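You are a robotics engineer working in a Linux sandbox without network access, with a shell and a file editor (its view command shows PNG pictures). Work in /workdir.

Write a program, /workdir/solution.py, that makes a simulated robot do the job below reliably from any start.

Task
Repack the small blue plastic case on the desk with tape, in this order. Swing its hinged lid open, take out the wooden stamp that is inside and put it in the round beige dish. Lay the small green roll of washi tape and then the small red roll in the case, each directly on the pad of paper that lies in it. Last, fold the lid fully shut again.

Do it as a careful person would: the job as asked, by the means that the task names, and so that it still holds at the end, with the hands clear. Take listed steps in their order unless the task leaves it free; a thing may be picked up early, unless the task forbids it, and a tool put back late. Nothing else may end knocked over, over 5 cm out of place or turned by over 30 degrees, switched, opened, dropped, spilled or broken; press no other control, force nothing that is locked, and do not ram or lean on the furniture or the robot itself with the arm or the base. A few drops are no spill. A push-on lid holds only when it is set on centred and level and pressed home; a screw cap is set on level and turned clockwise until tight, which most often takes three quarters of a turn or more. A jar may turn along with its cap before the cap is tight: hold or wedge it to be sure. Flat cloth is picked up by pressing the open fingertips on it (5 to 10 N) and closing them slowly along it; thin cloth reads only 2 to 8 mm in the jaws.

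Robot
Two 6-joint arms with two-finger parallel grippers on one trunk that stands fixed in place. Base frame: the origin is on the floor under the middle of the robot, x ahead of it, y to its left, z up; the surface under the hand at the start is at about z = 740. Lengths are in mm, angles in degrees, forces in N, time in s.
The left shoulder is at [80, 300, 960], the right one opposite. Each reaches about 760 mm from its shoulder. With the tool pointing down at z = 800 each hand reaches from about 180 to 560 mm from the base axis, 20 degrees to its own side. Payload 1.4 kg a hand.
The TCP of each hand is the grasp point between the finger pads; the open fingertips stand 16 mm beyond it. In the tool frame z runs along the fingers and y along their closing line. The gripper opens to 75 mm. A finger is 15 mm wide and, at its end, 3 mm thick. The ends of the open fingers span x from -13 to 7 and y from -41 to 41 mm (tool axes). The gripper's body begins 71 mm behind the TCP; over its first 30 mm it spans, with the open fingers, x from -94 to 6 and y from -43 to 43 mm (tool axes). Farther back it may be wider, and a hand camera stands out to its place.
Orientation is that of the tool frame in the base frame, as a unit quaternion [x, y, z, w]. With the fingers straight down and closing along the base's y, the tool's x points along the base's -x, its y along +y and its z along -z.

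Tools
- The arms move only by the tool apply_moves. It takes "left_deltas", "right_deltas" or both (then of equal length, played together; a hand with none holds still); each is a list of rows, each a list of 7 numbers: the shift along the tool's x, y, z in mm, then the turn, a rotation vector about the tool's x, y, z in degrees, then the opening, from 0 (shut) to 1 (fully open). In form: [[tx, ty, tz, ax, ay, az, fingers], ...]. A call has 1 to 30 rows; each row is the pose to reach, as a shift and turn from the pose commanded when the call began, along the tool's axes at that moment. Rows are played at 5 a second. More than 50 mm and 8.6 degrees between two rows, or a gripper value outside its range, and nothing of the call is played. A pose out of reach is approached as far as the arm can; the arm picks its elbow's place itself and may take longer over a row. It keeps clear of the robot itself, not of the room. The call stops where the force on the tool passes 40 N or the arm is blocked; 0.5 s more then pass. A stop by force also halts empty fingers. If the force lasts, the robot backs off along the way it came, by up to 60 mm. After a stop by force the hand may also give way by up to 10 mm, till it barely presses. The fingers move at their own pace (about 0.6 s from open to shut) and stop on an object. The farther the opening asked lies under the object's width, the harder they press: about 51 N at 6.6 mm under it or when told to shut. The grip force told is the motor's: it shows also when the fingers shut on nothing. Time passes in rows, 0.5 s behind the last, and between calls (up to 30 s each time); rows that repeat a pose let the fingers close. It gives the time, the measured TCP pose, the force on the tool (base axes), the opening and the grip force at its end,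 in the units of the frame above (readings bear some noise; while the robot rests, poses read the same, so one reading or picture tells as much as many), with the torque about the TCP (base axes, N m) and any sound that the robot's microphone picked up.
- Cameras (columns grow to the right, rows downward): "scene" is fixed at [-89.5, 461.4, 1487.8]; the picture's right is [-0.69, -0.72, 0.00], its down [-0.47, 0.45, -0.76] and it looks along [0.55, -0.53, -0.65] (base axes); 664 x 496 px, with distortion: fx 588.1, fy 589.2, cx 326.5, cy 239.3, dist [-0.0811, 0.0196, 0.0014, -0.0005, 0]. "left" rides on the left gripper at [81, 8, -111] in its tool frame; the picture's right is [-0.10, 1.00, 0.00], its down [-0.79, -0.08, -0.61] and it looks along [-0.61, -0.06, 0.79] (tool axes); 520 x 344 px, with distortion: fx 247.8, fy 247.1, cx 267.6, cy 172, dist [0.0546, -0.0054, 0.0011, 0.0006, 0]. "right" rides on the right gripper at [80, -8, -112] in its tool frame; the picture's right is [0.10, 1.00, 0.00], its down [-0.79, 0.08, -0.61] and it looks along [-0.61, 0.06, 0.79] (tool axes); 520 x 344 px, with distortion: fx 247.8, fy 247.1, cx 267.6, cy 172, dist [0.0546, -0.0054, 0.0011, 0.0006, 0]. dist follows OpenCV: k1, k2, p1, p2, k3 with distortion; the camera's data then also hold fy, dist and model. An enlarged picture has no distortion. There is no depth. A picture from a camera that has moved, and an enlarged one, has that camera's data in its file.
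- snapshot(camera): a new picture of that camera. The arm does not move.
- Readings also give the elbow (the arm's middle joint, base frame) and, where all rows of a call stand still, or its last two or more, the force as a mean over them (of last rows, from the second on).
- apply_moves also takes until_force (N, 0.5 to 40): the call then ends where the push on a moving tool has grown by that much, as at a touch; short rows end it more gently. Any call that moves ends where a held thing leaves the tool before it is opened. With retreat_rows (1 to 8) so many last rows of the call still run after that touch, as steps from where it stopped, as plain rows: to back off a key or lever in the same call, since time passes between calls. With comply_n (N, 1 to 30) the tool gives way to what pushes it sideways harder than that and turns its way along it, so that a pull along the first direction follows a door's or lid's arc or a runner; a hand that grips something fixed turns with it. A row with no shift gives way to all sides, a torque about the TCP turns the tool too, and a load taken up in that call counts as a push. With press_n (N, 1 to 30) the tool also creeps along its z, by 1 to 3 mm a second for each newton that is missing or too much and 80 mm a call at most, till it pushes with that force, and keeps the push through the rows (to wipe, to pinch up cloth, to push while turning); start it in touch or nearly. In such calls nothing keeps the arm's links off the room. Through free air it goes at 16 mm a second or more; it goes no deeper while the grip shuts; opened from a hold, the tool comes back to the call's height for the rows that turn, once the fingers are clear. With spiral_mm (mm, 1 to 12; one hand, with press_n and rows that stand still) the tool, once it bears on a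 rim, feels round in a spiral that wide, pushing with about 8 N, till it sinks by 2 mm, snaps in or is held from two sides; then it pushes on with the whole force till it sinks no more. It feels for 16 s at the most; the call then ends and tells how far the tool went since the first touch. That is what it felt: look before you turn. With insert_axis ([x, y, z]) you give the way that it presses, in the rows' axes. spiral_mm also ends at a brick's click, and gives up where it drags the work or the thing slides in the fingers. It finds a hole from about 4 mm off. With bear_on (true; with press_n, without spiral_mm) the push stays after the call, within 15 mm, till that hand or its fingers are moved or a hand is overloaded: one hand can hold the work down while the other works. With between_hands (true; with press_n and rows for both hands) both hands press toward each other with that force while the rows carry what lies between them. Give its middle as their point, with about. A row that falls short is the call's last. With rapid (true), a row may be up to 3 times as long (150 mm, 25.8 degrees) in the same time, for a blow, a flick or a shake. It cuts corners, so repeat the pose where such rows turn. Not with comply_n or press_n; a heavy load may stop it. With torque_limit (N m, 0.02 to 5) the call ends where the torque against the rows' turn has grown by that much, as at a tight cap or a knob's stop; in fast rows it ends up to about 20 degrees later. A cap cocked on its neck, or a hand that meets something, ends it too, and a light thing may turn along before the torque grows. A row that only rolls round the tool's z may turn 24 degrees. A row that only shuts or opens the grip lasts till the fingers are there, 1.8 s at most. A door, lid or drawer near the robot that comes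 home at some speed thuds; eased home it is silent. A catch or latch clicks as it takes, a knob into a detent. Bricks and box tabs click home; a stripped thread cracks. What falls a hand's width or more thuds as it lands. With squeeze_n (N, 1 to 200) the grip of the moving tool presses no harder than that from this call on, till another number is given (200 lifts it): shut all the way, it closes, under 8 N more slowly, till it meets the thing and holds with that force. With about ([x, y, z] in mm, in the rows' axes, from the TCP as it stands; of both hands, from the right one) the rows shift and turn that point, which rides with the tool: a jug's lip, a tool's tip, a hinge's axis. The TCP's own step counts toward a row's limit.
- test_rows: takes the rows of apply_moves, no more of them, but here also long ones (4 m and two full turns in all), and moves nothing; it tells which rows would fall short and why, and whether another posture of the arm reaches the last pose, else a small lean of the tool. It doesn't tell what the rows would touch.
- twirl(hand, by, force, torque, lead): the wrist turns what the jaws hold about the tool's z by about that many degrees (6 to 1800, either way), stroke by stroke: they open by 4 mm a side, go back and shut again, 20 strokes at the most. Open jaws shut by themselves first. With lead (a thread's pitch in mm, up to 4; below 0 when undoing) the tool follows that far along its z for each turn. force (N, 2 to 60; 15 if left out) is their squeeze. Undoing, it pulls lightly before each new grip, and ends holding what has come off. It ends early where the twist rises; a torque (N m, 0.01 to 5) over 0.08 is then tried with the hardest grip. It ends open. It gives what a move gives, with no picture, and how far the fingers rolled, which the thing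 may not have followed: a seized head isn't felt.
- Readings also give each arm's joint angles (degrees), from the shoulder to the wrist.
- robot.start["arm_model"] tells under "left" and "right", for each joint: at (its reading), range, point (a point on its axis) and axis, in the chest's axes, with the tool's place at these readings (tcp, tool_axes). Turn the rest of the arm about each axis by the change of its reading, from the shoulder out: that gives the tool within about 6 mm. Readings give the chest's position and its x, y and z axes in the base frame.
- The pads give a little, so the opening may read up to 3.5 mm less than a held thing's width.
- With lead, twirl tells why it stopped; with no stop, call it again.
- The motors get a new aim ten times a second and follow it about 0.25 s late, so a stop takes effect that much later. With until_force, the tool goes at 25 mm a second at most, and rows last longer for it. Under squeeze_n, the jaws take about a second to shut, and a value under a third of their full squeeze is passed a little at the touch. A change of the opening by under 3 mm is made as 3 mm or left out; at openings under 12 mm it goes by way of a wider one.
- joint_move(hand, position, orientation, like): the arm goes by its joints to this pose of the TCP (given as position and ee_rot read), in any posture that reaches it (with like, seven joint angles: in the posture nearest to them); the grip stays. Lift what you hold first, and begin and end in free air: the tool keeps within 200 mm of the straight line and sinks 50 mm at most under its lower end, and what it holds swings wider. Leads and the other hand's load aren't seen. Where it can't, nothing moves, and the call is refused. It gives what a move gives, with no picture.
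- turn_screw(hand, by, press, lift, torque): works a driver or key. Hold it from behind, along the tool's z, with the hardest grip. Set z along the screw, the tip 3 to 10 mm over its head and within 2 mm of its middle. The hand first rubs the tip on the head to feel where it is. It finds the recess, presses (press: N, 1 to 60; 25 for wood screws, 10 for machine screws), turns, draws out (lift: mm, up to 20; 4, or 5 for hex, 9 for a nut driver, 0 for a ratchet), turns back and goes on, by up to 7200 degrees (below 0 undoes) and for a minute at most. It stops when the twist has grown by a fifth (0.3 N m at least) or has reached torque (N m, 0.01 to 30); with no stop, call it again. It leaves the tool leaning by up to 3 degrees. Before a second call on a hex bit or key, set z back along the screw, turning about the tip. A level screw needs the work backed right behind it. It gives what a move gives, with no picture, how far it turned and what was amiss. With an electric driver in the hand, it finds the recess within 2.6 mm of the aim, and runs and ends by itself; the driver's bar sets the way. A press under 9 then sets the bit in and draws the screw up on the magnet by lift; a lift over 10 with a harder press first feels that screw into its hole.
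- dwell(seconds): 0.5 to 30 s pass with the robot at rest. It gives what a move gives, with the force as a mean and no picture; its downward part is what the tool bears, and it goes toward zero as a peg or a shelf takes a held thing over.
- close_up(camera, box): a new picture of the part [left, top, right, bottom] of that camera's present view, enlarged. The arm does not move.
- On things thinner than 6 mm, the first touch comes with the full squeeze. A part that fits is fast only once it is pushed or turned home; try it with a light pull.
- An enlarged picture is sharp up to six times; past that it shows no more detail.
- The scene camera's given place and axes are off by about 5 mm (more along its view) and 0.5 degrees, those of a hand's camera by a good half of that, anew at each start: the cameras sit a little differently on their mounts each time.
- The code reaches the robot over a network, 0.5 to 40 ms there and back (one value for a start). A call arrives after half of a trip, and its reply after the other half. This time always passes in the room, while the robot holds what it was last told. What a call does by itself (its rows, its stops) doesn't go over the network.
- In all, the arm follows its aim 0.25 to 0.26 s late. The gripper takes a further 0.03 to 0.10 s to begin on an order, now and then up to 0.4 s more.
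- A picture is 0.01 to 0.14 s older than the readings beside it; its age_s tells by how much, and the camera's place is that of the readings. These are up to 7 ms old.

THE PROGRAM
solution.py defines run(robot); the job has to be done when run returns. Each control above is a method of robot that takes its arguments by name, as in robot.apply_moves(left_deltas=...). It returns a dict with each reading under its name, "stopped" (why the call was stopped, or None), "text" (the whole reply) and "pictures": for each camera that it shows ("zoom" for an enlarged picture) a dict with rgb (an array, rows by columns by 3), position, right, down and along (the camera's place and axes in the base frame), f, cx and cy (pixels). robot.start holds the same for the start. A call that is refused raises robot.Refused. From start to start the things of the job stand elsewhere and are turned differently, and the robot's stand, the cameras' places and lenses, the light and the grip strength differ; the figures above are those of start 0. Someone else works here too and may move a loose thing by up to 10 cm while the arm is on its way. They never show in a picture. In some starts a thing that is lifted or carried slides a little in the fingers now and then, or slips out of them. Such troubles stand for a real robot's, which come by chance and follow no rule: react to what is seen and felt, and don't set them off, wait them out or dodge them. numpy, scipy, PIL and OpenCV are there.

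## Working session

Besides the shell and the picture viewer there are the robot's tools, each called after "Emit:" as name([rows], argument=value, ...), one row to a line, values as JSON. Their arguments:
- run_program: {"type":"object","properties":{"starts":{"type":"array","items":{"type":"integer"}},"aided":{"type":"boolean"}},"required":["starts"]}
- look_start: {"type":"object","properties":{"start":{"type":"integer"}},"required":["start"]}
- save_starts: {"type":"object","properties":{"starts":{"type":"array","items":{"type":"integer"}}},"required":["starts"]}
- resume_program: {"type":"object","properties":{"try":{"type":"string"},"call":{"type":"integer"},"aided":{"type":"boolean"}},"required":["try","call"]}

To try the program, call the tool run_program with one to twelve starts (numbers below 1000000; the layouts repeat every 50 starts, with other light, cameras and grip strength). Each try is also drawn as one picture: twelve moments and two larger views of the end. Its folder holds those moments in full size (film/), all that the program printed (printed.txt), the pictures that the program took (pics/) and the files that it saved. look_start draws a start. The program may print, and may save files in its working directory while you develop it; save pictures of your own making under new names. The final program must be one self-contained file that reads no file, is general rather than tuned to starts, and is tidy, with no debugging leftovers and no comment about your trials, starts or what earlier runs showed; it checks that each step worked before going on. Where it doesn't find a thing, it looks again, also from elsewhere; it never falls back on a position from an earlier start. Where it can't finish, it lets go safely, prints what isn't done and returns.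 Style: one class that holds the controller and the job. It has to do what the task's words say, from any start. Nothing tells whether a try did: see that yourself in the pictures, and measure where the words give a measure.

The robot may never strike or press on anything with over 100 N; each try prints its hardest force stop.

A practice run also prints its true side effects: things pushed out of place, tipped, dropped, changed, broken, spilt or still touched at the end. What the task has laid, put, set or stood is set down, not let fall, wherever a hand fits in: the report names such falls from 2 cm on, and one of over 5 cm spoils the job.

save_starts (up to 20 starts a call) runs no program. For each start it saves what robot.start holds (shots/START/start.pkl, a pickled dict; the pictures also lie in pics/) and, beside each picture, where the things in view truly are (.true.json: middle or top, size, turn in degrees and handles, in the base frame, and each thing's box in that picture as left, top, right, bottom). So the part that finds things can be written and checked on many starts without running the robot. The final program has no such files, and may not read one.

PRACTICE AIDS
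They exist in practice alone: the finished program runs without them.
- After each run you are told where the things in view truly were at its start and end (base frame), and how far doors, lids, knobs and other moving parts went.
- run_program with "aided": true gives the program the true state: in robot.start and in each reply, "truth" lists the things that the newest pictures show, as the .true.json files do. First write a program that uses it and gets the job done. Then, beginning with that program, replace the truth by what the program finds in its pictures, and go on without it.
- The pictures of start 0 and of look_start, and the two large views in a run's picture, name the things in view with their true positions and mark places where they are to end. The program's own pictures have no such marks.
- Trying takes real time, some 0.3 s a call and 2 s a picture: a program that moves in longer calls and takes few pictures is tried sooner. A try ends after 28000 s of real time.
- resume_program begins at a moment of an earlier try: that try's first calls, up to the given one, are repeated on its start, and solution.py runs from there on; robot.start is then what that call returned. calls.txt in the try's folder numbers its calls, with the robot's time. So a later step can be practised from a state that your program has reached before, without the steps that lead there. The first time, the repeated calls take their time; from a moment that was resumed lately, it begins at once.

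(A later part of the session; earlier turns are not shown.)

View /workdir/view/m.png

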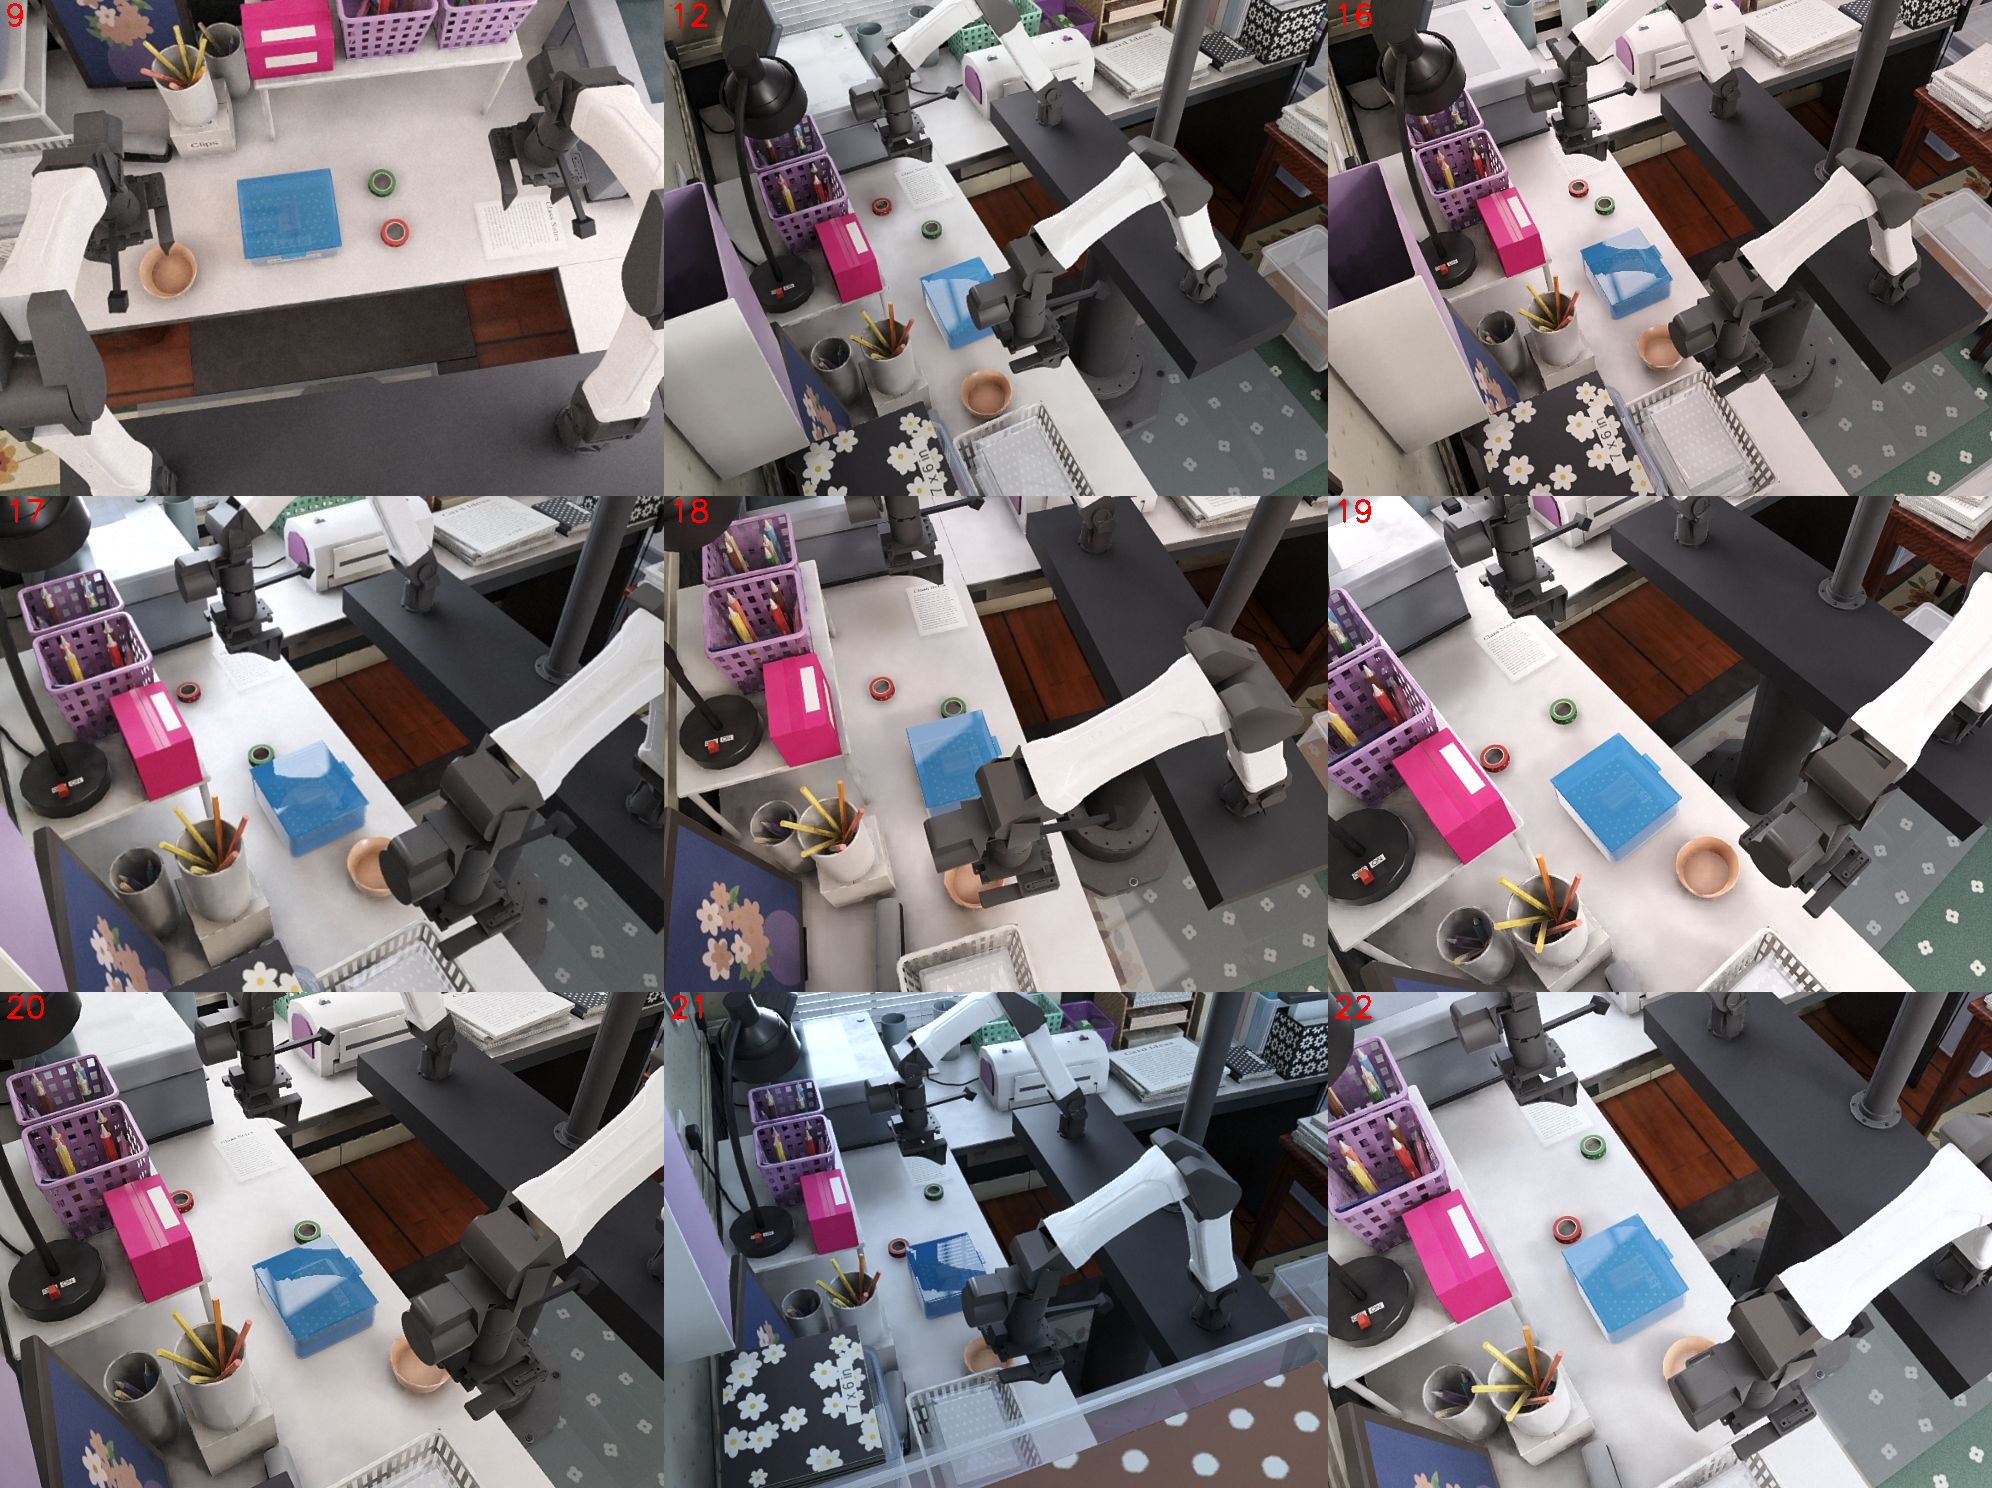

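```bash
cd /workdir; python3 - <<'E'
import json
for s in [9,4]:
  seen=set()
  for c in ['scene','left','right']:
    for t in json.load(open(f'shots/{s}/pics/000_{c}.true.json'))['things']:
        k=(t['name'],tuple(t['centre']))
        if k in seen or 'sequin' in k[0]: continue
        seen.add(k); print(s,t)
E
cat > solution.py <<'E'
import numpy as np
def run(robot):
    print([m for m in dir(robot) if not m.startswith('_')])
    print(robot.start.keys())
    for t in robot.start['truth']: print(t)
    T=robot.start['truth']
E

```

```text
9 {'name': 'autumn leaves project case lid', 'centre': [459.0, 70.0, 798.0], 'handles': [[384.0, 70.0, 798.0]], 'moves': 'turns', 'axis': [0.0, 1.0, 0.0], 'pivot': [532.0, 70.0, 797.0], 'now': -0.0, 'shut_open': [0.0, 170.0], 'box': [237, 169, 342, 259]}
9 {'name': 'rubber stamp', 'centre': [460.0, 70.0, 771.0], 'size': [50.0, 36.0, 30.0], 'yaw': -180.0, 'tilt': 0, 'foot_top_z': [756.0, 786.0], 'box': [277, 201, 302, 234]}
9 {'name': 'sorting dish', 'centre': [397.0, 280.0, 758.0], 'size': [96.0, 94.0, 36.0], 'yaw': -35.0, 'tilt': 0, 'foot_top_z': [740.0, 776.0], 'box': [139, 242, 197, 298]}
9 {'name': 'washi tape', 'centre': [510.0, -100.0, 747.0], 'size': [48.0, 48.0, 15.0], 'yaw': 38.0, 'tilt': 0, 'foot_top_z': [740.0, 755.0], 'box': [368, 169, 396, 197]}
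9 {'name': 'paper pad', 'centre': [460.0, 70.0, 750.0], 'size': [130.0, 110.0, 12.0], 'yaw': -90.0, 'tilt': 0, 'foot_top_z': [744.0, 756.0], 'box': [249, 186, 332, 258]}
9 {'name': 'washi tape', 'centre': [416.0, -107.0, 747.0], 'size': [48.0, 48.0, 15.0], 'yaw': -38.0, 'tilt': 0, 'foot_top_z': [740.0, 755.0], 'box': [380, 219, 409, 247]}
9 {'name': 'class card', 'centre': [400.0, -330.0, 741.0], 'size': [105.0, 148.0, 2.0], 'yaw': -180.0, 'tilt': 0, 'foot_top_z': [740.0, 742.0], 'box': [474, 193, 568, 261]}
9 {'name': 'basket', 'centre': [535.0, 490.0, 802.0], 'size': [230.0, 170.0, 125.0], 'yaw': -90.0, 'tilt': 0, 'foot_top_z': [740.0, 865.0], 'box': [-21, 134, 74, 261]}
9 {'name': 'stapler arm', 'centre': [635.0, 339.0, 781.0], 'handles': [[642.0, 379.0, 796.0]], 'moves': 'turns', 'axis': [-0.98, 0.17, 0.0], 'pivot': [625.0, 282.0, 764.0], 'now': -0.0, 'shut_open': [0.0, 9.0], 'box': [123, 131, 167, 155]}
9 {'name': 'project case', 'centre': [460.0, 70.0, 768.0], 'size': [160.0, 140.0, 56.0], 'yaw': -90.0, 'tilt': 0, 'foot_top_z': [740.0, 796.0], 'box': [238, 169, 341, 267]}
9 {'name': 'coloured pencil', 'centre': [648.0, 214.0, 910.0], 'size': [8.0, 7.0, 165.0], 'yaw': -176.0, 'tilt': 28, 'foot_top_z': [835.0, 985.0], 'box': [169, 82, 183, 90]}
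4 {'name': 'autumn leaves project case lid', 'centre': [509.0, -30.0, 798.0], 'handles': [[434.0, -30.0, 798.0]], 'moves': 'turns', 'axis': [0.0, 1.0, 0.0], 'pivot': [582.0, -30.0, 797.0], 'now': -0.0, 'shut_open': [0.0, 170.0], 'box': [238, 255, 338, 338]}
4 {'name': 'rubber stamp', 'centre': [510.0, -30.0, 771.0], 'size': [50.0, 36.0, 30.0], 'yaw': -180.0, 'tilt': 0, 'foot_top_z': [756.0, 786.0], 'box': [270, 290, 303, 320]}
4 {'name': 'sorting dish', 'centre': [519.0, 133.0, 758.0], 'size': [96.0, 94.0, 36.0], 'yaw': -82.0, 'tilt': 0, 'foot_top_z': [740.0, 776.0], 'box': [268, 358, 332, 421]}
4 {'name': 'washi tape', 'centre': [473.0, -273.0, 747.0], 'size': [48.0, 48.0, 15.0], 'yaw': 95.0, 'tilt': 0, 'foot_top_z': [740.0, 755.0], 'box': [272, 212, 296, 232]}
4 {'name': 'paper pad', 'centre': [510.0, -30.0, 750.0], 'size': [130.0, 110.0, 12.0], 'yaw': -90.0, 'tilt': 0, 'foot_top_z': [744.0, 756.0], 'box': [249, 279, 324, 352]}
4 {'name': 'washi tape', 'centre': [569.0, -393.0, 747.0], 'size': [48.0, 48.0, 15.0], 'yaw': -101.0, 'tilt': 0, 'foot_top_z': [740.0, 755.0], 'box': [217, 185, 241, 203]}
4 {'name': 'class card', 'centre': [450.0, -430.0, 741.0], 'size': [105.0, 148.0, 2.0], 'yaw': -180.0, 'tilt': 0, 'foot_top_z': [740.0, 742.0], 'box': [253, 158, 311, 202]}
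4 {'name': 'basket', 'centre': [585.0, 390.0, 802.0], 'size': [230.0, 170.0, 125.0], 'yaw': -90.0, 'tilt': 0, 'foot_top_z': [740.0, 865.0], 'box': [194, 436, 360, 503]}
4 {'name': 'stapler arm', 'centre': [685.0, 239.0, 781.0], 'handles': [[692.0, 279.0, 796.0]], 'moves': 'turns', 'axis': [-0.98, 0.17, 0.0], 'pivot': [675.0, 182.0, 764.0], 'now': -0.0, 'shut_open': [0.0, 9.0], 'box': [171, 425, 210, 503]}
4 {'name': 'project case', 'centre': [510.0, -30.0, 768.0], 'size': [160.0, 140.0, 56.0], 'yaw': -90.0, 'tilt': 0, 'foot_top_z': [740.0, 796.0], 'box': [238, 257, 338, 361]}
4 {'name': 'stapler', 'centre': [685.0, 240.0, 756.0], 'size': [150.0, 38.0, 32.0], 'yaw': -100.0, 'tilt': 0, 'foot_top_z': [740.0, 772.0], 'box': [203, 437, 214, 502]}
```

Emit:
run_program(starts=[9], aided=true)

```text
start 9: the program ran to its end; ended at 0 s after 0 calls; force stops 0; side effects: none; picture: runs/003_start9/film.png
truly, at the start (base frame, mm): autumn leaves project case lid middle [459.0, 70.0, 798.0], turned to -0.0 degrees (shut 0.0, open 170.0); rubber stamp middle [460.0, 70.0, 771.0], turned -180.0 degrees; sorting dish middle [397.0, 280.0, 758.0], turned -35.0 degrees; washi tape middle [510.0, -100.0, 747.0], turned 38.0 degrees; paper pad middle [460.0, 70.0, 750.0], turned -90.0 degrees; washi tape middle [416.0, -107.0, 747.0], turned -38.0 degrees; class card middle [400.0, -330.0, 741.0], turned -180.0 degrees; sequin packet middle [536.0, 485.0, 875.0], turned 179.0 degrees; sequin packet middle [532.0, 487.0, 846.0], turned 180.0 degrees; sequin packet middle [536.0, 486.0, 817.0], turned 178.0 degrees; basket middle [535.0, 490.0, 802.0], turned -90.0 degrees; sequin packet middle [531.0, 493.0, 788.0], turned -179.0 degrees; stapler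 arm middle [635.0, 339.0, 781.0], turned to -0.0 degrees (shut 0.0, open 9.0); project case middle [460.0, 70.0, 768.0], turned -90.0 degrees; coloured pencil middle [648.0, 214.0, 910.0], turned -176.0 degrees; sequin packet middle [532.0, 489.0, 759.0], turned -178.0 degrees
truly, at the end (base frame, mm): autumn leaves project case lid middle [459.0, 70.0, 798.0], turned to -0.0 degrees (shut 0.0, open 170.0); rubber stamp middle [460.0, 70.0, 771.0], turned -180.0 degrees; sorting dish middle [397.0, 280.0, 758.0], turned -35.0 degrees; washi tape middle [510.0, -100.0, 747.0], turned 38.0 degrees; paper pad middle [460.0, 70.0, 750.0], turned -90.0 degrees; washi tape middle [416.0, -107.0, 747.0], turned -38.0 degrees; class card middle [400.0, -330.0, 741.0], turned -180.0 degrees; sequin packet middle [536.0, 485.0, 875.0], turned 179.0 degrees; sequin packet middle [532.0, 487.0, 846.0], turned 180.0 degrees; sequin packet middle [536.0, 486.0, 817.0], turned 178.0 degrees; basket middle [535.0, 490.0, 802.0], turned -90.0 degrees; sequin packet middle [531.0, 493.0, 788.0], turned -179.0 degrees; stapler arm middle [635.0, 339.0, 781.0], turned to -0.0 degrees (shut 0.0, open 9.0); project case middle [460.0, 70.0, 768.0], turned -90.0 degrees; coloured pencil middle [648.0, 214.0, 910.0], turned -176.0 degrees; sequin packet middle [532.0, 489.0, 759.0], turned -178.0 degrees
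truly, parts that move: autumn leaves project case lid turns from 0 (shut) to 170 (open) degrees: -0 at the start, -0 to -0 on the way, -0 at the end; stapler arm turns from 0 (shut) to 9 (open) degrees: -0 at the start, -0 to -0 on the way, -0 at the end
ht_elbow', 'chest position', 'chest axes', 'truth', 'pictures', 'arm_model'])
{'name': 'autumn leaves project case lid', 'centre': [459.0, 70.0, 798.0], 'handles': [[384.0, 70.0, 798.0]], 'moves': 'turns', 'axis': [0.0, 1.0, 0.0], 'pivot': [532.0, 70.0, 797.0], 'now': -0.0, 'shut_open': [0.0, 170.0]}
{'name': 'rubber stamp', 'centre': [460.0, 70.0, 771.0], 'size': [50.0, 36.0, 30.0], 'yaw': -180.0, 'tilt': 0, 'foot_top_z': [756.0, 786.0]}
{'name': 'sorting dish', 'centre': [397.0, 280.0, 758.0], 'size': [96.0, 94.0, 36.0], 'yaw': -35.0, 'tilt': 0, 'foot_top_z': [740.0, 776.0]}
{'name': 'washi tape', 'centre': [510.0, -100.0, 747.0], 'size': [48.0, 48.0, 15.0], 'yaw': 38.0, 'tilt': 0, 'foot_top_z': [740.0, 755.0]}
{'name': 'paper pad', 'centre': [460.0, 70.0, 750.0], 'size': [130.0, 110.0, 12.0], 'yaw': -90.0, 'tilt': 0, 'foot_top_z': [744.0, 756.0]}
{'name': 'washi tape', 'centre': [416.0, -107.0, 747.0], 'size': [48.0, 48.0, 15.0], 'yaw': -38.0, 'tilt': 0, 'foot_top_z': [740.0, 755.0]}
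{'name': 'class card', 'centre': [400.0, -330.0, 741.0], 'size': [105.0, 148.0, 2.0], 'yaw': -180.0, 'tilt': 0, 'foot_top_z': [740.0, 742.0]}
{'name': 'sequin packet', 'centre': [536.0, 485.0, 875.0], 'size': [118.0, 168.0, 29.0], 'yaw': 179.0, 'tilt': 0, 'foot_top_z': [861.0, 890.0]}
{'name': 'sequin packet', 'centre': [532.0, 487.0, 846.0], 'size': [118.0, 168.0, 29.0], 'yaw': 180.0, 'tilt': 0, 'foot_top_z': [832.0, 861.0]}
{'name': 'sequin packet', 'centre': [536.0, 486.0, 817.0], 'size': [118.0, 168.0, 29.0], 'yaw': 178.0, 'tilt': 0, 'foot_top_z': [803.0, 832.0]}
{'name': 'basket', 'centre': [535.0, 490.0, 802.0], 'size': [230.0, 170.0, 125.0], 'yaw': -90.0, 'tilt': 0, 'foot_top_z': [740.0, 865.0]}
{'name': 'sequin packet', 'centre': [531.0, 493.0, 788.0], 'size': [118.0, 168.0, 29.0], 'yaw': -179.0, 'tilt': 0, 'foot_top_z': [774.0, 803.0]}
{'name': 'stapler arm', 'centre': [635.0, 339.0, 781.0], 'handles': [[642.0, 379.0, 796.0]], 'moves': 'turns', 'axis': [-0.98, 0.17, 0.0], 'pivot': [625.0, 282.0, 764.0], 'now': -0.0, 'shut_open': [0.0, 9.0]}
{'name': 'project case', 'centre': [460.0, 70.0, 768.0], 'size': [160.0, 140.0, 56.0], 'yaw': -90.0, 'tilt': 0, 'foot_top_z': [740.0, 796.0]}
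{'name': 'coloured pencil', 'centre': [648.0, 214.0, 910.0], 'size': [8.0, 7.0, 165.0], 'yaw': -176.0, 'tilt': 28, 'foot_top_z': [835.0, 985.0]}
{'name': 'sequin packet', 'centre': [532.0, 489.0, 759.0], 'size': [118.0, 168.0, 29.0], 'yaw': -178.0, 'tilt': 0, 'foot_top_z': [745.0, 774.0]}
```

```bash
cd /workdir; ls -R runs | head -30; cat runs/003_start9/printed.txt | head -3; cat runs/003_start9/calls.txt
cat > tools/base.py <<'E'
import numpy as np, pickle, cv2
from scipy.spatial.transform import Rotation as Rot

DOWN = np.diag([-1.0, 1.0, -1.0])
def rot(axis, deg):
    return Rot.from_euler(axis, deg, degrees=True).as_matrix()
def pose(yaw=0, pitch=0, roll=0):
    # pitch>0: fingers point outward (+x before yaw)
    return rot('z', yaw) @ rot('y', -pitch) @ DOWN @ rot('z', roll)

class Dev:
    def __init__(s, robot):
        s.r = robot; s.last = robot.start; s.log = []
        s.cmd = {h: s.meas(h) for h in ('left', 'right')}
        s.grip = {h: min(1.0, s.last[h + '_width'] / 75) for h in ('left', 'right')}
        s.rec('start', robot.start)
    def rec(s, tag, rep):
        s.log.append((tag, {k: v for k, v in rep.items()}))
        if 'left_position' in rep: s.last = rep
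        return rep
    def save(s):
        pickle.dump(s.log, open('log.pkl', 'wb'))
    def meas(s, h):
        return np.array(s.last[h + '_position'], float), Rot.from_quat(s.last[h + '_ee_rot']).as_matrix()
    def path(s, h, pts, step=35, turn=7, hold=0, tag='', **kw):
        p0, R0 = s.cmd[h]; rows = []; p, R, g = p0, R0, s.grip[h]; poses = []
        for q in pts:
            p1 = np.array(q[0], float); R1 = q[1] if len(q) > 1 and q[1] is not None else R; g1 = q[2] if len(q) > 2 else g
            rv = Rot.from_matrix(R.T @ R1).as_rotvec()
            n = max(1, int(np.ceil(np.linalg.norm(p1 - p) / step)), int(np.ceil(np.degrees(np.linalg.norm(rv)) / turn)))
            for i in range(1, n + 1):
                poses.append((p + (p1 - p) * i / n, R @ Rot.from_rotvec(rv * i / n).as_matrix(), g1))
            p, R, g = p1, R1, g1
        poses += [poses[-1]] * hold
        for i in range(0, len(poses), 30):
            p0, R0 = s.cmd[h]
            rows = [[*map(float, R0.T @ (p - p0)), *map(float, Rot.from_matrix(R0.T @ R).as_rotvec(degrees=True)), float(g)] for p, R, g in poses[i:i + 30]]
            rep = s.rec(tag or 'move', s.r.apply_moves(**{h + '_deltas': rows}, **kw))
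            s.cmd[h] = poses[i:i + 30][-1][:2]; s.grip[h] = poses[i:i + 30][-1][2]
            s.log[-1][1]['cmd'] = dict(s.cmd)
            if rep['stopped']:
                print('STOPPED', rep['stopped']); s.cmd[h] = s.meas(h); break
        mp, mR = s.meas(h)
        print(tag, h, 't', rep['t'], 'cmd', p.round(1), 'err', (mp - p).round(1), Rot.from_matrix(mR @ R.T).as_rotvec(degrees=True).round(1), 'F', rep[h + '_force'], 'w', rep[h + '_width'], 'q', rep[h + '_joint angles'], list(rep.get('pictures', {})), s.lid(), s.sound(rep))
        return rep
    def sound(s, rep):
        return [l for l in rep['text'].split('\n') if not l.split(':')[0].startswith(('left_', 'right_', 'chest', 't'))]
    def lid(s):
        for t in s.last.get('truth', []):
            if t['name'].endswith('case lid'): return 'lid', t['now'], t['pivot']
    def snap(s, cam, tag=''):
        return s.rec(tag or 'snap', s.r.snapshot(camera=cam))
    def zoom(s, cam, box, tag=''):
        return s.rec(tag or 'zoom', s.r.close_up(camera=cam, box=[int(b) for b in box]))
    def truth(s, name):
        for tag, rep in s.log[::-1]:
            L = [t for t in rep.get('truth', []) if t['name'].endswith(name)]
            if L: return L
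E
cat tools/base.py > solution.py; cat >> solution.py <<'E'
def run(robot):
    d = Dev(robot)
    c = np.array(d.truth('paper pad')[0]['centre']); c[2] = 0
    r = d.zoom('scene', [220, 160, 360, 280]); print(r['text']); print({k:v for k,v in r['pictures']['zoom'].items() if k!='rgb'})
    d.zoom('scene', [470, 60, 630, 240])
    r=d.path('right', [([397.9,-302.5,900], pose(0))], hold=2); print(r['text'])
    d.path('right', [(c + [-90, -60, 900], pose(20))], hold=2)
    r=d.snap('right'); print(r['text']); d.snap('scene')
    d.path('right', [(c + [-100, 0, 860], pose(0))], hold=2)
    d.snap('right'); d.snap('scene')
    d.path('right', [(c + [-100, 0, 830], pose(0,20),0.)], hold=2)
    d.snap('right'); d.snap('scene')
    d.path('right', [(c + [-100, 0, 800], pose(0,35),0.5)], hold=2)
    d.snap('right'); d.snap('scene')
    d.zoom('right', [160, 40, 360, 200])
    d.save()
E
```

```text
runs:
003_start9

runs/003_start9:
film
film.png
pics
printed.txt
solution.py

runs/003_start9/film:
00_0s.png
01_0s.png
02_0s.png
03_0s.png
04_0s.png
05_0s.png
06_0s.png
07_0s.png
08_0s.png
09_0s.png
10_0s.png
11_0s.png

runs/003_start9/pics:
000_left.json
000_left.png
000_right.json
000_right.png
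000_scene.json
['Refused', 'start']
dict_keys(['stopped', 'text', 't', 'left_position', 'left_ee_rot', 'left_force', 'left_moment', 'left_width', 'left_grip_force', 'left_joint angles', 'left_elbow', 'right_position', 'right_ee_rot', 'right_force', 'right_moment', 'right_width', 'right_grip_force', 'right_joint angles', 'right_elbow', 'chest position', 'chest axes', 'truth', 'pictures', 'arm_model'])
{'name': 'autumn leaves project case lid', 'centre': [459.0, 70.0, 798.0], 'handles': [[384.0, 70.0, 798.0]], 'moves': 'turns', 'axis': [0.0, 1.0, 0.0], 'pivot': [532.0, 70.0, 797.0], 'now': -0.0, 'shut_open': [0.0, 170.0]}cat: runs/003_start9/calls.txt: No such file or directory
```

Emit:
run_program(starts=[9], aided=true)

```text
start 9: the program ran to its end; ended at 8 s after 16 calls; force stops 0; side effects: none; picture: runs/004_start9/film.png
truly, at the start (base frame, mm): autumn leaves project case lid middle [459.0, 70.0, 798.0], turned to -0.0 degrees (shut 0.0, open 170.0); rubber stamp middle [460.0, 70.0, 771.0], turned -180.0 degrees; sorting dish middle [397.0, 280.0, 758.0], turned -35.0 degrees; washi tape middle [510.0, -100.0, 747.0], turned 38.0 degrees; paper pad middle [460.0, 70.0, 750.0], turned -90.0 degrees; washi tape middle [416.0, -107.0, 747.0], turned -38.0 degrees; class card middle [400.0, -330.0, 741.0], turned -180.0 degrees; sequin packet middle [536.0, 485.0, 875.0], turned 179.0 degrees; sequin packet middle [532.0, 487.0, 846.0], turned 180.0 degrees; sequin packet middle [536.0, 486.0, 817.0], turned 178.0 degrees; basket middle [535.0, 490.0, 802.0], turned -90.0 degrees; sequin packet middle [531.0, 493.0, 788.0], turned -179.0 degrees; stapler arm middle [635.0, 339.0, 781.0], turned to -0.0 degrees (shut 0.0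, open 9.0); project case middle [460.0, 70.0, 768.0], turned -90.0 degrees; coloured pencil middle [648.0, 214.0, 910.0], turned -176.0 degrees; sequin packet middle [532.0, 489.0, 759.0], turned -178.0 degrees
truly, at the end (base frame, mm): autumn leaves project case lid middle [459.0, 70.0, 798.0], turned to -0.0 degrees (shut 0.0, open 170.0); rubber stamp middle [460.0, 70.0, 771.0], turned -180.0 degrees; sorting dish middle [397.0, 280.0, 758.0], turned -35.0 degrees; washi tape middle [510.0, -100.0, 747.0], turned 38.0 degrees; paper pad middle [460.0, 70.0, 750.0], turned -90.0 degrees; washi tape middle [416.0, -107.0, 747.0], turned -38.0 degrees; project case middle [460.0, 70.0, 768.0], turned -90.0 degrees; sequin packet middle [536.0, 485.0, 875.0], turned 179.0 degrees; sequin packet middle [532.0, 487.0, 846.0], turned 180.0 degrees; sequin packet middle [536.0, 486.0, 817.0], turned 178.0 degrees; basket middle [535.0, 490.0, 802.0], turned -90.0 degrees; sequin packet middle [531.0, 493.0, 788.0], turned -179.0 degrees; stapler arm middle [635.0, 339.0, 781.0], turned to -0.0 degrees (shut 0.0, open 9.0); coloured pencil middle [648.0, 214.0, 910.0], turned -176.0 degrees; sequin packet middle [532.0, 489.0, 759.0], turned -178.0 degrees; coloured pencil middle [646.0, 198.0, 910.0], turned -117.0 degrees
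truly, parts that move: autumn leaves project case lid turns from 0 (shut) to 170 (open) degrees: -0 at the start, -0 to -0 on the way, -0 at the end; stapler arm turns from 0 (shut) to 9 (open) degrees: -0 at the start, -0 to -0 on the way, -0 at the end
4.14 times; it has an f, cx and cy of its own
{'position': array([ 121.2,   57.4, 1749.6]), 'right': array([-0.1359, -0.9907,  0.    ]), 'down': array([-0.9481,  0.1301, -0.2902]), 'along': array([ 0.2875, -0.0394, -0.957 ]), 'f': 2511.8, 'cx': 483.9, 'cy': 329.3, 'age_s': 0.037}
 right t 1.2 cmd [ 397.9 -302.5  900. ] err [-2.   1.  -5.4] [0.1 0.8 0. ] F [0.4, 0.6, -1.5] w 74.9 q [-0.3, 26.7, 0.0, 91.1, 63.0, 89.9, -0.3] [] ('lid', -0.0, [532.0, 70.0, 797.0]) ["right joints allow a turn about the tool's z of: [120.0, -120.0]"]
t: 1.2
left_position: [392.9, 296.4, 887.8]
left_ee_rot: [0.007, 1.0, -0.004, -0.012]
left_force: [0.2, -0.5, 0.5]
left_mean force: [-0.04, -0.19, 0.31]
left_moment: [-0.03, 0.04, 0.0]
left_width: 74.9
left_grip_force: 0.1
left_joint angles: [0.4, 26.9, 0.0, 92.5, 61.9, 89.5, -0.4]
left_elbow: [200.1, 299.1, 1195.0]
right_position: [395.9, -301.5, 894.6]
right_ee_rot: [0.0, 1.0, 0.001, -0.007]
right_force: [0.4, 0.6, -1.5]
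right_mean force: [-0.4, -0.02, -2.33]
right_moment: [0.02, -0.04, 0.0]
right_width: 74.9
right_grip_force: 0.1
right_joint angles: [-0.3, 26.7, 0.0, 91.1, 63.0, 89.9, -0.3]
right_elbow: [199.0, -301.0, 1196.3]
right joints allow a turn about the tool's z of: [120.0, -120.0]
chest position: [0.0, 0.1, 959.9]
chest axes: [[1.0, 0.0, 0.0], [0.0, 1.0, 0.0], [0.0, 0.0, 1.0]]
 right t 3.9 cmd [370.  10. 900.] err [ 0.  -0.2  5.2] [ 0.7 -0.2  0. ] F [2.6, 2.0, 1.3] w 74.9 q [42.7, 50.6, 0.0, 49.0, 79.7, 89.7, 22.6] [] ('lid', -0.0, [532.0, 70.0, 797.0]) ["right joints allow a turn about the tool's z of: [90.0, -140.0]"]
taken
 right t 5.4 cmd [360.  70. 860.] err [ 0.6 -1.6  4.7] [ 0.7 -0.2  0.1] F [-3.5, -3.7, 0.2] w 74.9 q [46.8, 60.6, 0.0, 39.6, 79.1, 89.7, 46.7] [] ('lid', -0.0, [532.0, 70.0, 797.0]) ["right joints allow a turn about the tool's z of: [70.0, -30.0]"]
 right t 6.9 cmd [360.  70. 830.] err [-0.4 -2.2 -5.3] [-0.4  0.7  0.1] F [3.7, 5.0, -0.5] w 0.0 q [52.2, 46.3, 0.0, 74.6, 47.4, 105.4, 50.5] [] ('lid', -0.0, [532.0, 70.0, 797.0]) ["right joints allow a turn about the tool's z of: [60.0, -170.0]"]
 right t 8.5 cmd [360.  70. 800.] err [-1.  -1.4 -5.7] [-0.5  0.7 -0. ] F [2.7, 3.7, -1.3] w 37.8 q [56.8, 42.7, 0.0, 91.5, 25.6, 118.4, 51.6] [] ('lid', -0.0, [532.0, 70.0, 797.0]) ["right joints allow a turn about the tool's z of: [60.0, -170.0]"]
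```

```bash
cd /workdir; ls runs/004_start9 runs/004_start9/pics; cat runs/004_start9/calls.txt | cut -c1-200; cat > tools/sheet.py <<'E'
import cv2,numpy as np,sys
# sheet.py out cols W files...
out,cols,W=sys.argv[1],int(sys.argv[2]),int(sys.argv[3])
ims=[]
for f in sys.argv[4:]:
    im=cv2.imread(f); H=int(W*0.75)
    s=min(W/im.shape[1],H/im.shape[0]); im=cv2.resize(im,None,fx=s,fy=s,interpolation=cv2.INTER_AREA if s<1 else cv2.INTER_CUBIC)
    c=np.zeros((H,W,3),np.uint8); c[:im.shape[0],:im.shape[1]]=im[:H,:W]
    cv2.putText(c,f.split('/')[-1][:-4],(5,20),0,0.6,(0,0,255),2); ims.append(c)
while len(ims)%cols: ims.append(np.zeros_like(ims[0]))
cv2.imwrite(out,np.vstack([np.hstack(ims[i:i+cols]) for i in range(0,len(ims),cols)]))
E
python3 tools/sheet.py view/m.png 3 660 $(ls runs/004_start9/pics/*.png | grep -v 000_)
```

```text
runs/004_start9:
calls.txt
film
film.png
log.pkl
pics
printed.txt
solution.py

runs/004_start9/pics:
000_left.json
000_left.png
000_right.json
000_right.png
000_scene.json
000_scene.png
001_zoom.json
001_zoom.png
002_zoom.json
002_zoom.png
005_right.json
005_right.png
006_scene.json
006_scene.png
008_right.json
008_right.png
009_scene.json
009_scene.png
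011_right.json
011_right.png
012_scene.json
012_scene.png
014_right.json
014_right.png
015_scene.json
015_scene.png
016_zoom.json
016_zoom.png
1 0.0 s close_up
2 0.1 s close_up
3 1.2 s apply_moves
4 3.9 s apply_moves
5 3.9 s snapshot
6 3.9 s snapshot
7 5.4 s apply_moves
8 5.4 s snapshot
9 5.4 s snapshot
10 6.9 s apply_moves
11 7.0 s snapshot
12 7.0 s snapshot
13 8.5 s apply_moves
14 8.5 s snapshot
15 8.5 s snapshot
16 8.5 s close_up
```

View /workdir/view/m.png

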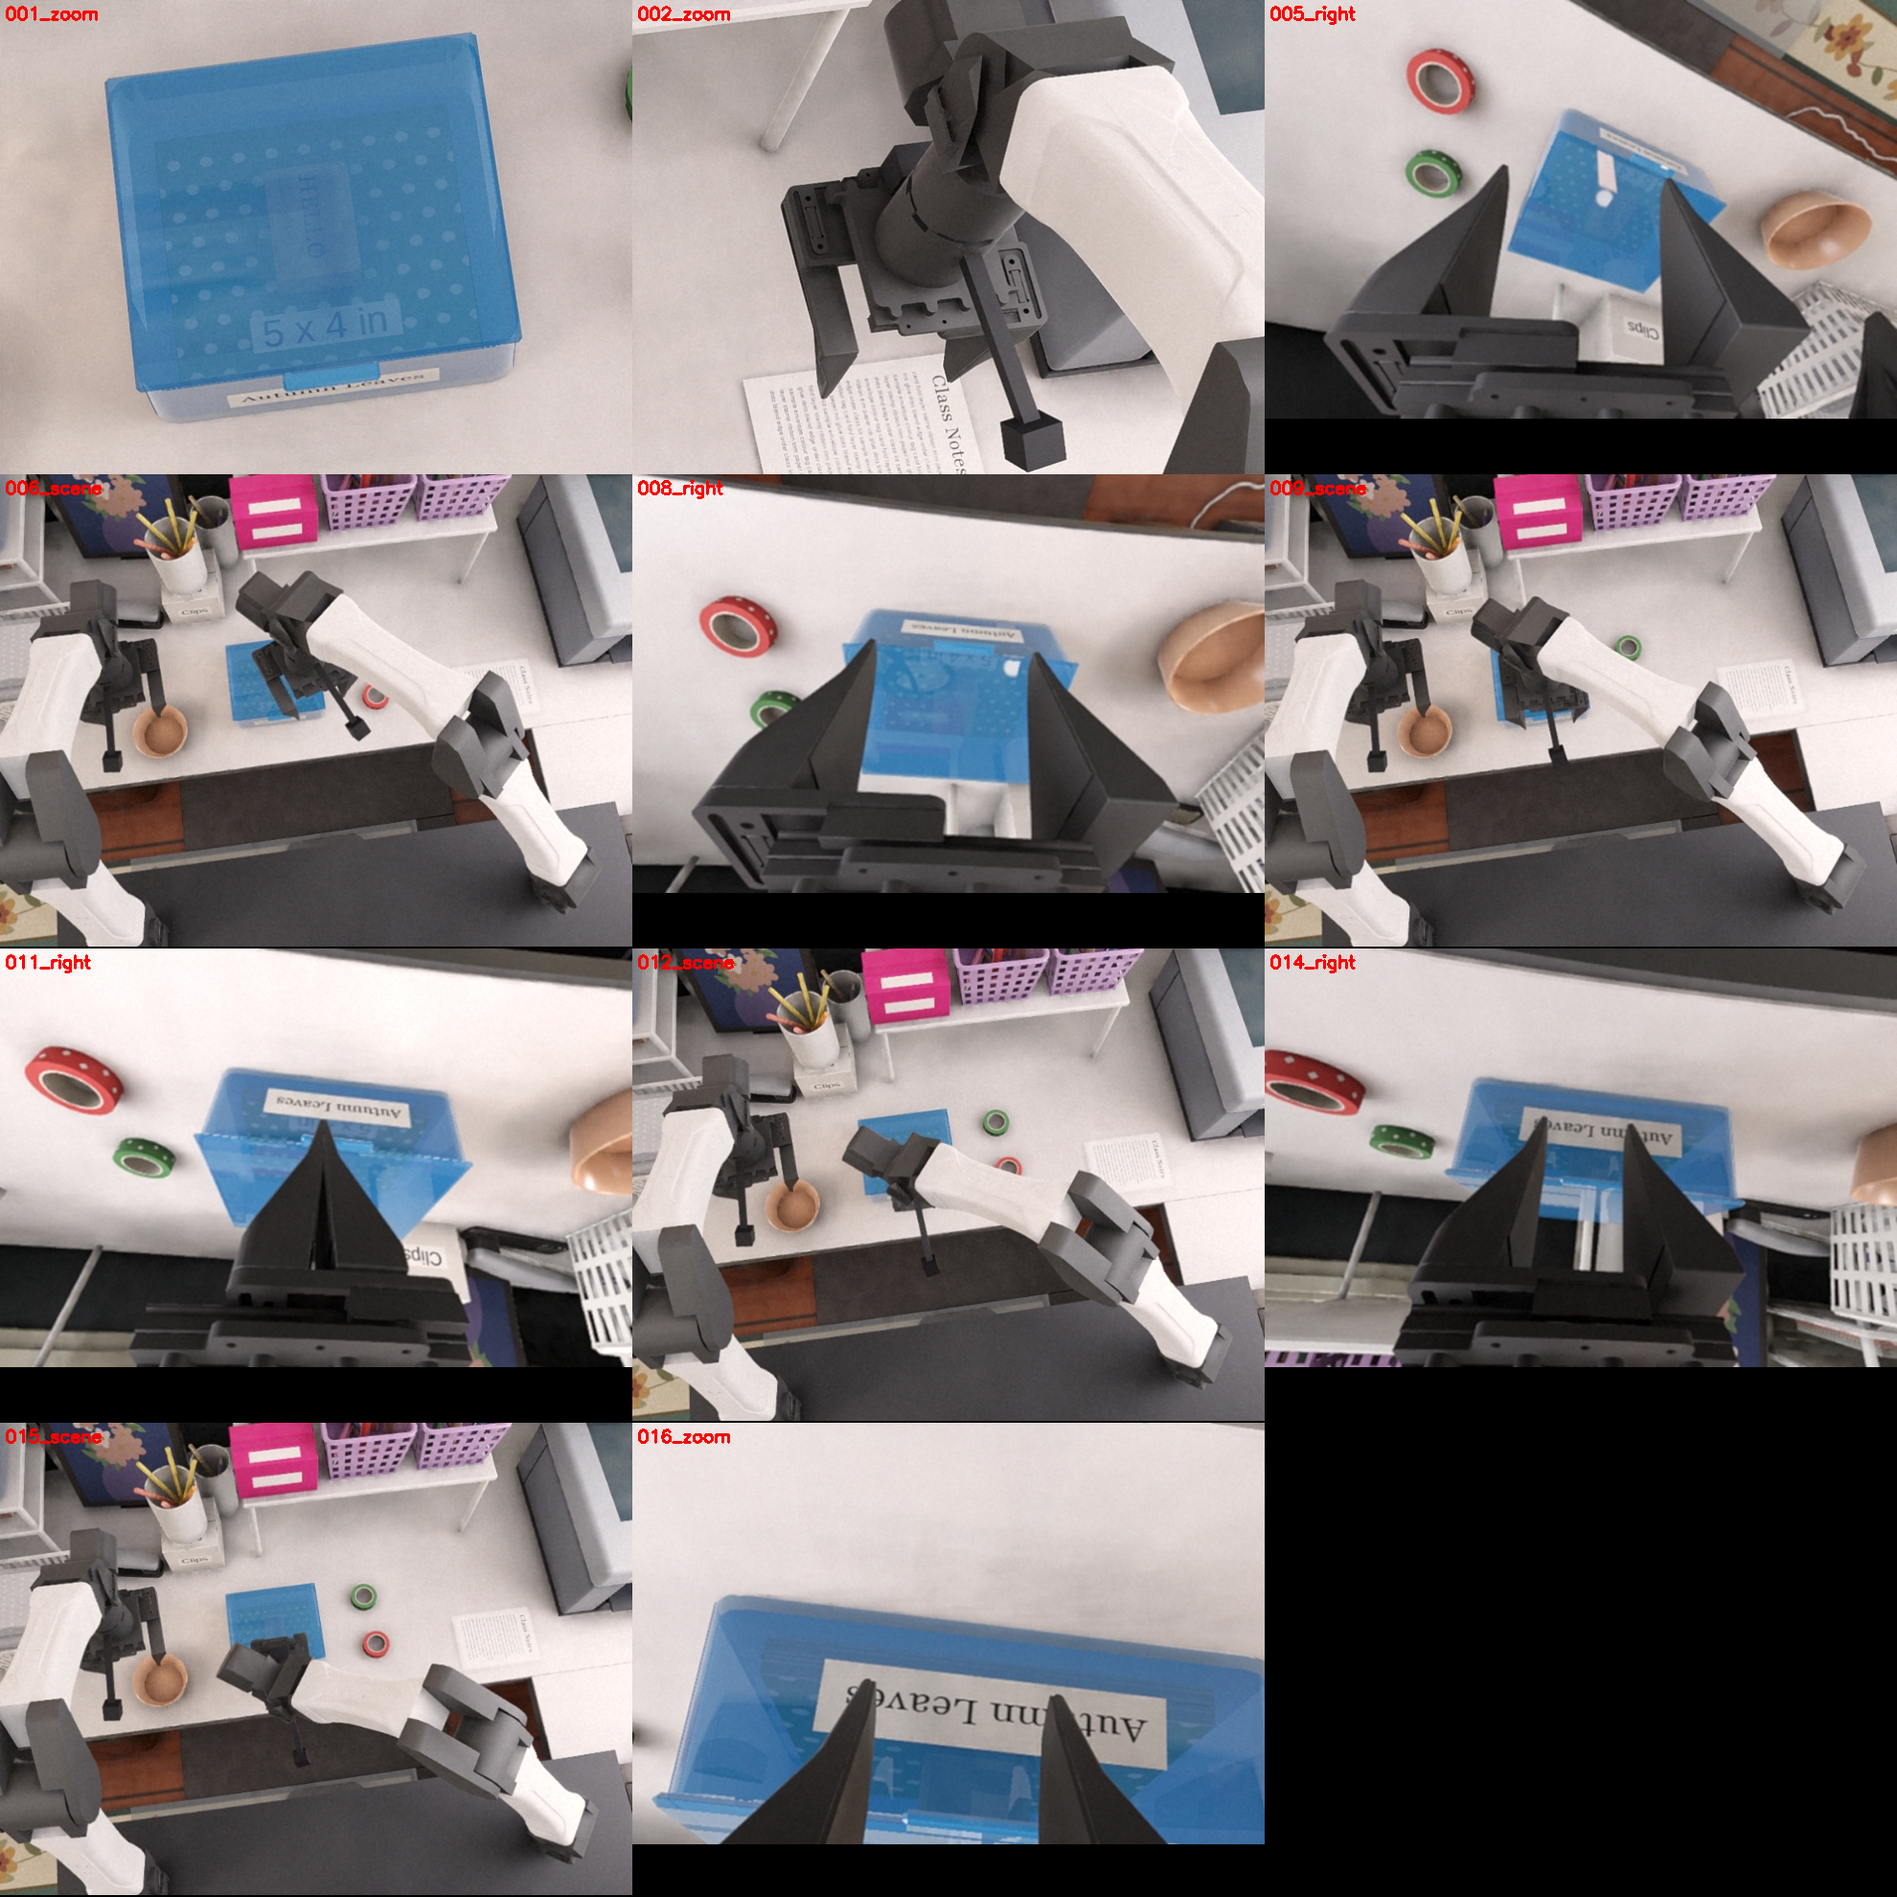

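```bash
cd /workdir; python3 - <<'E'
import cv2
im=cv2.imread('runs/004_start9/pics/001_zoom.png'); print(im.shape)
cv2.imwrite('view/m.png',cv2.resize(im,None,fx=2.5,fy=2.5,interpolation=cv2.INTER_CUBIC))
im=cv2.imread('runs/004_start9/pics/011_right.png'); print(im.shape)
cv2.imwrite('view/m2.png',cv2.resize(im,None,fx=3,fy=3,interpolation=cv2.INTER_CUBIC))
E
```

```text
(498, 664, 3)
(344, 520, 3)
```

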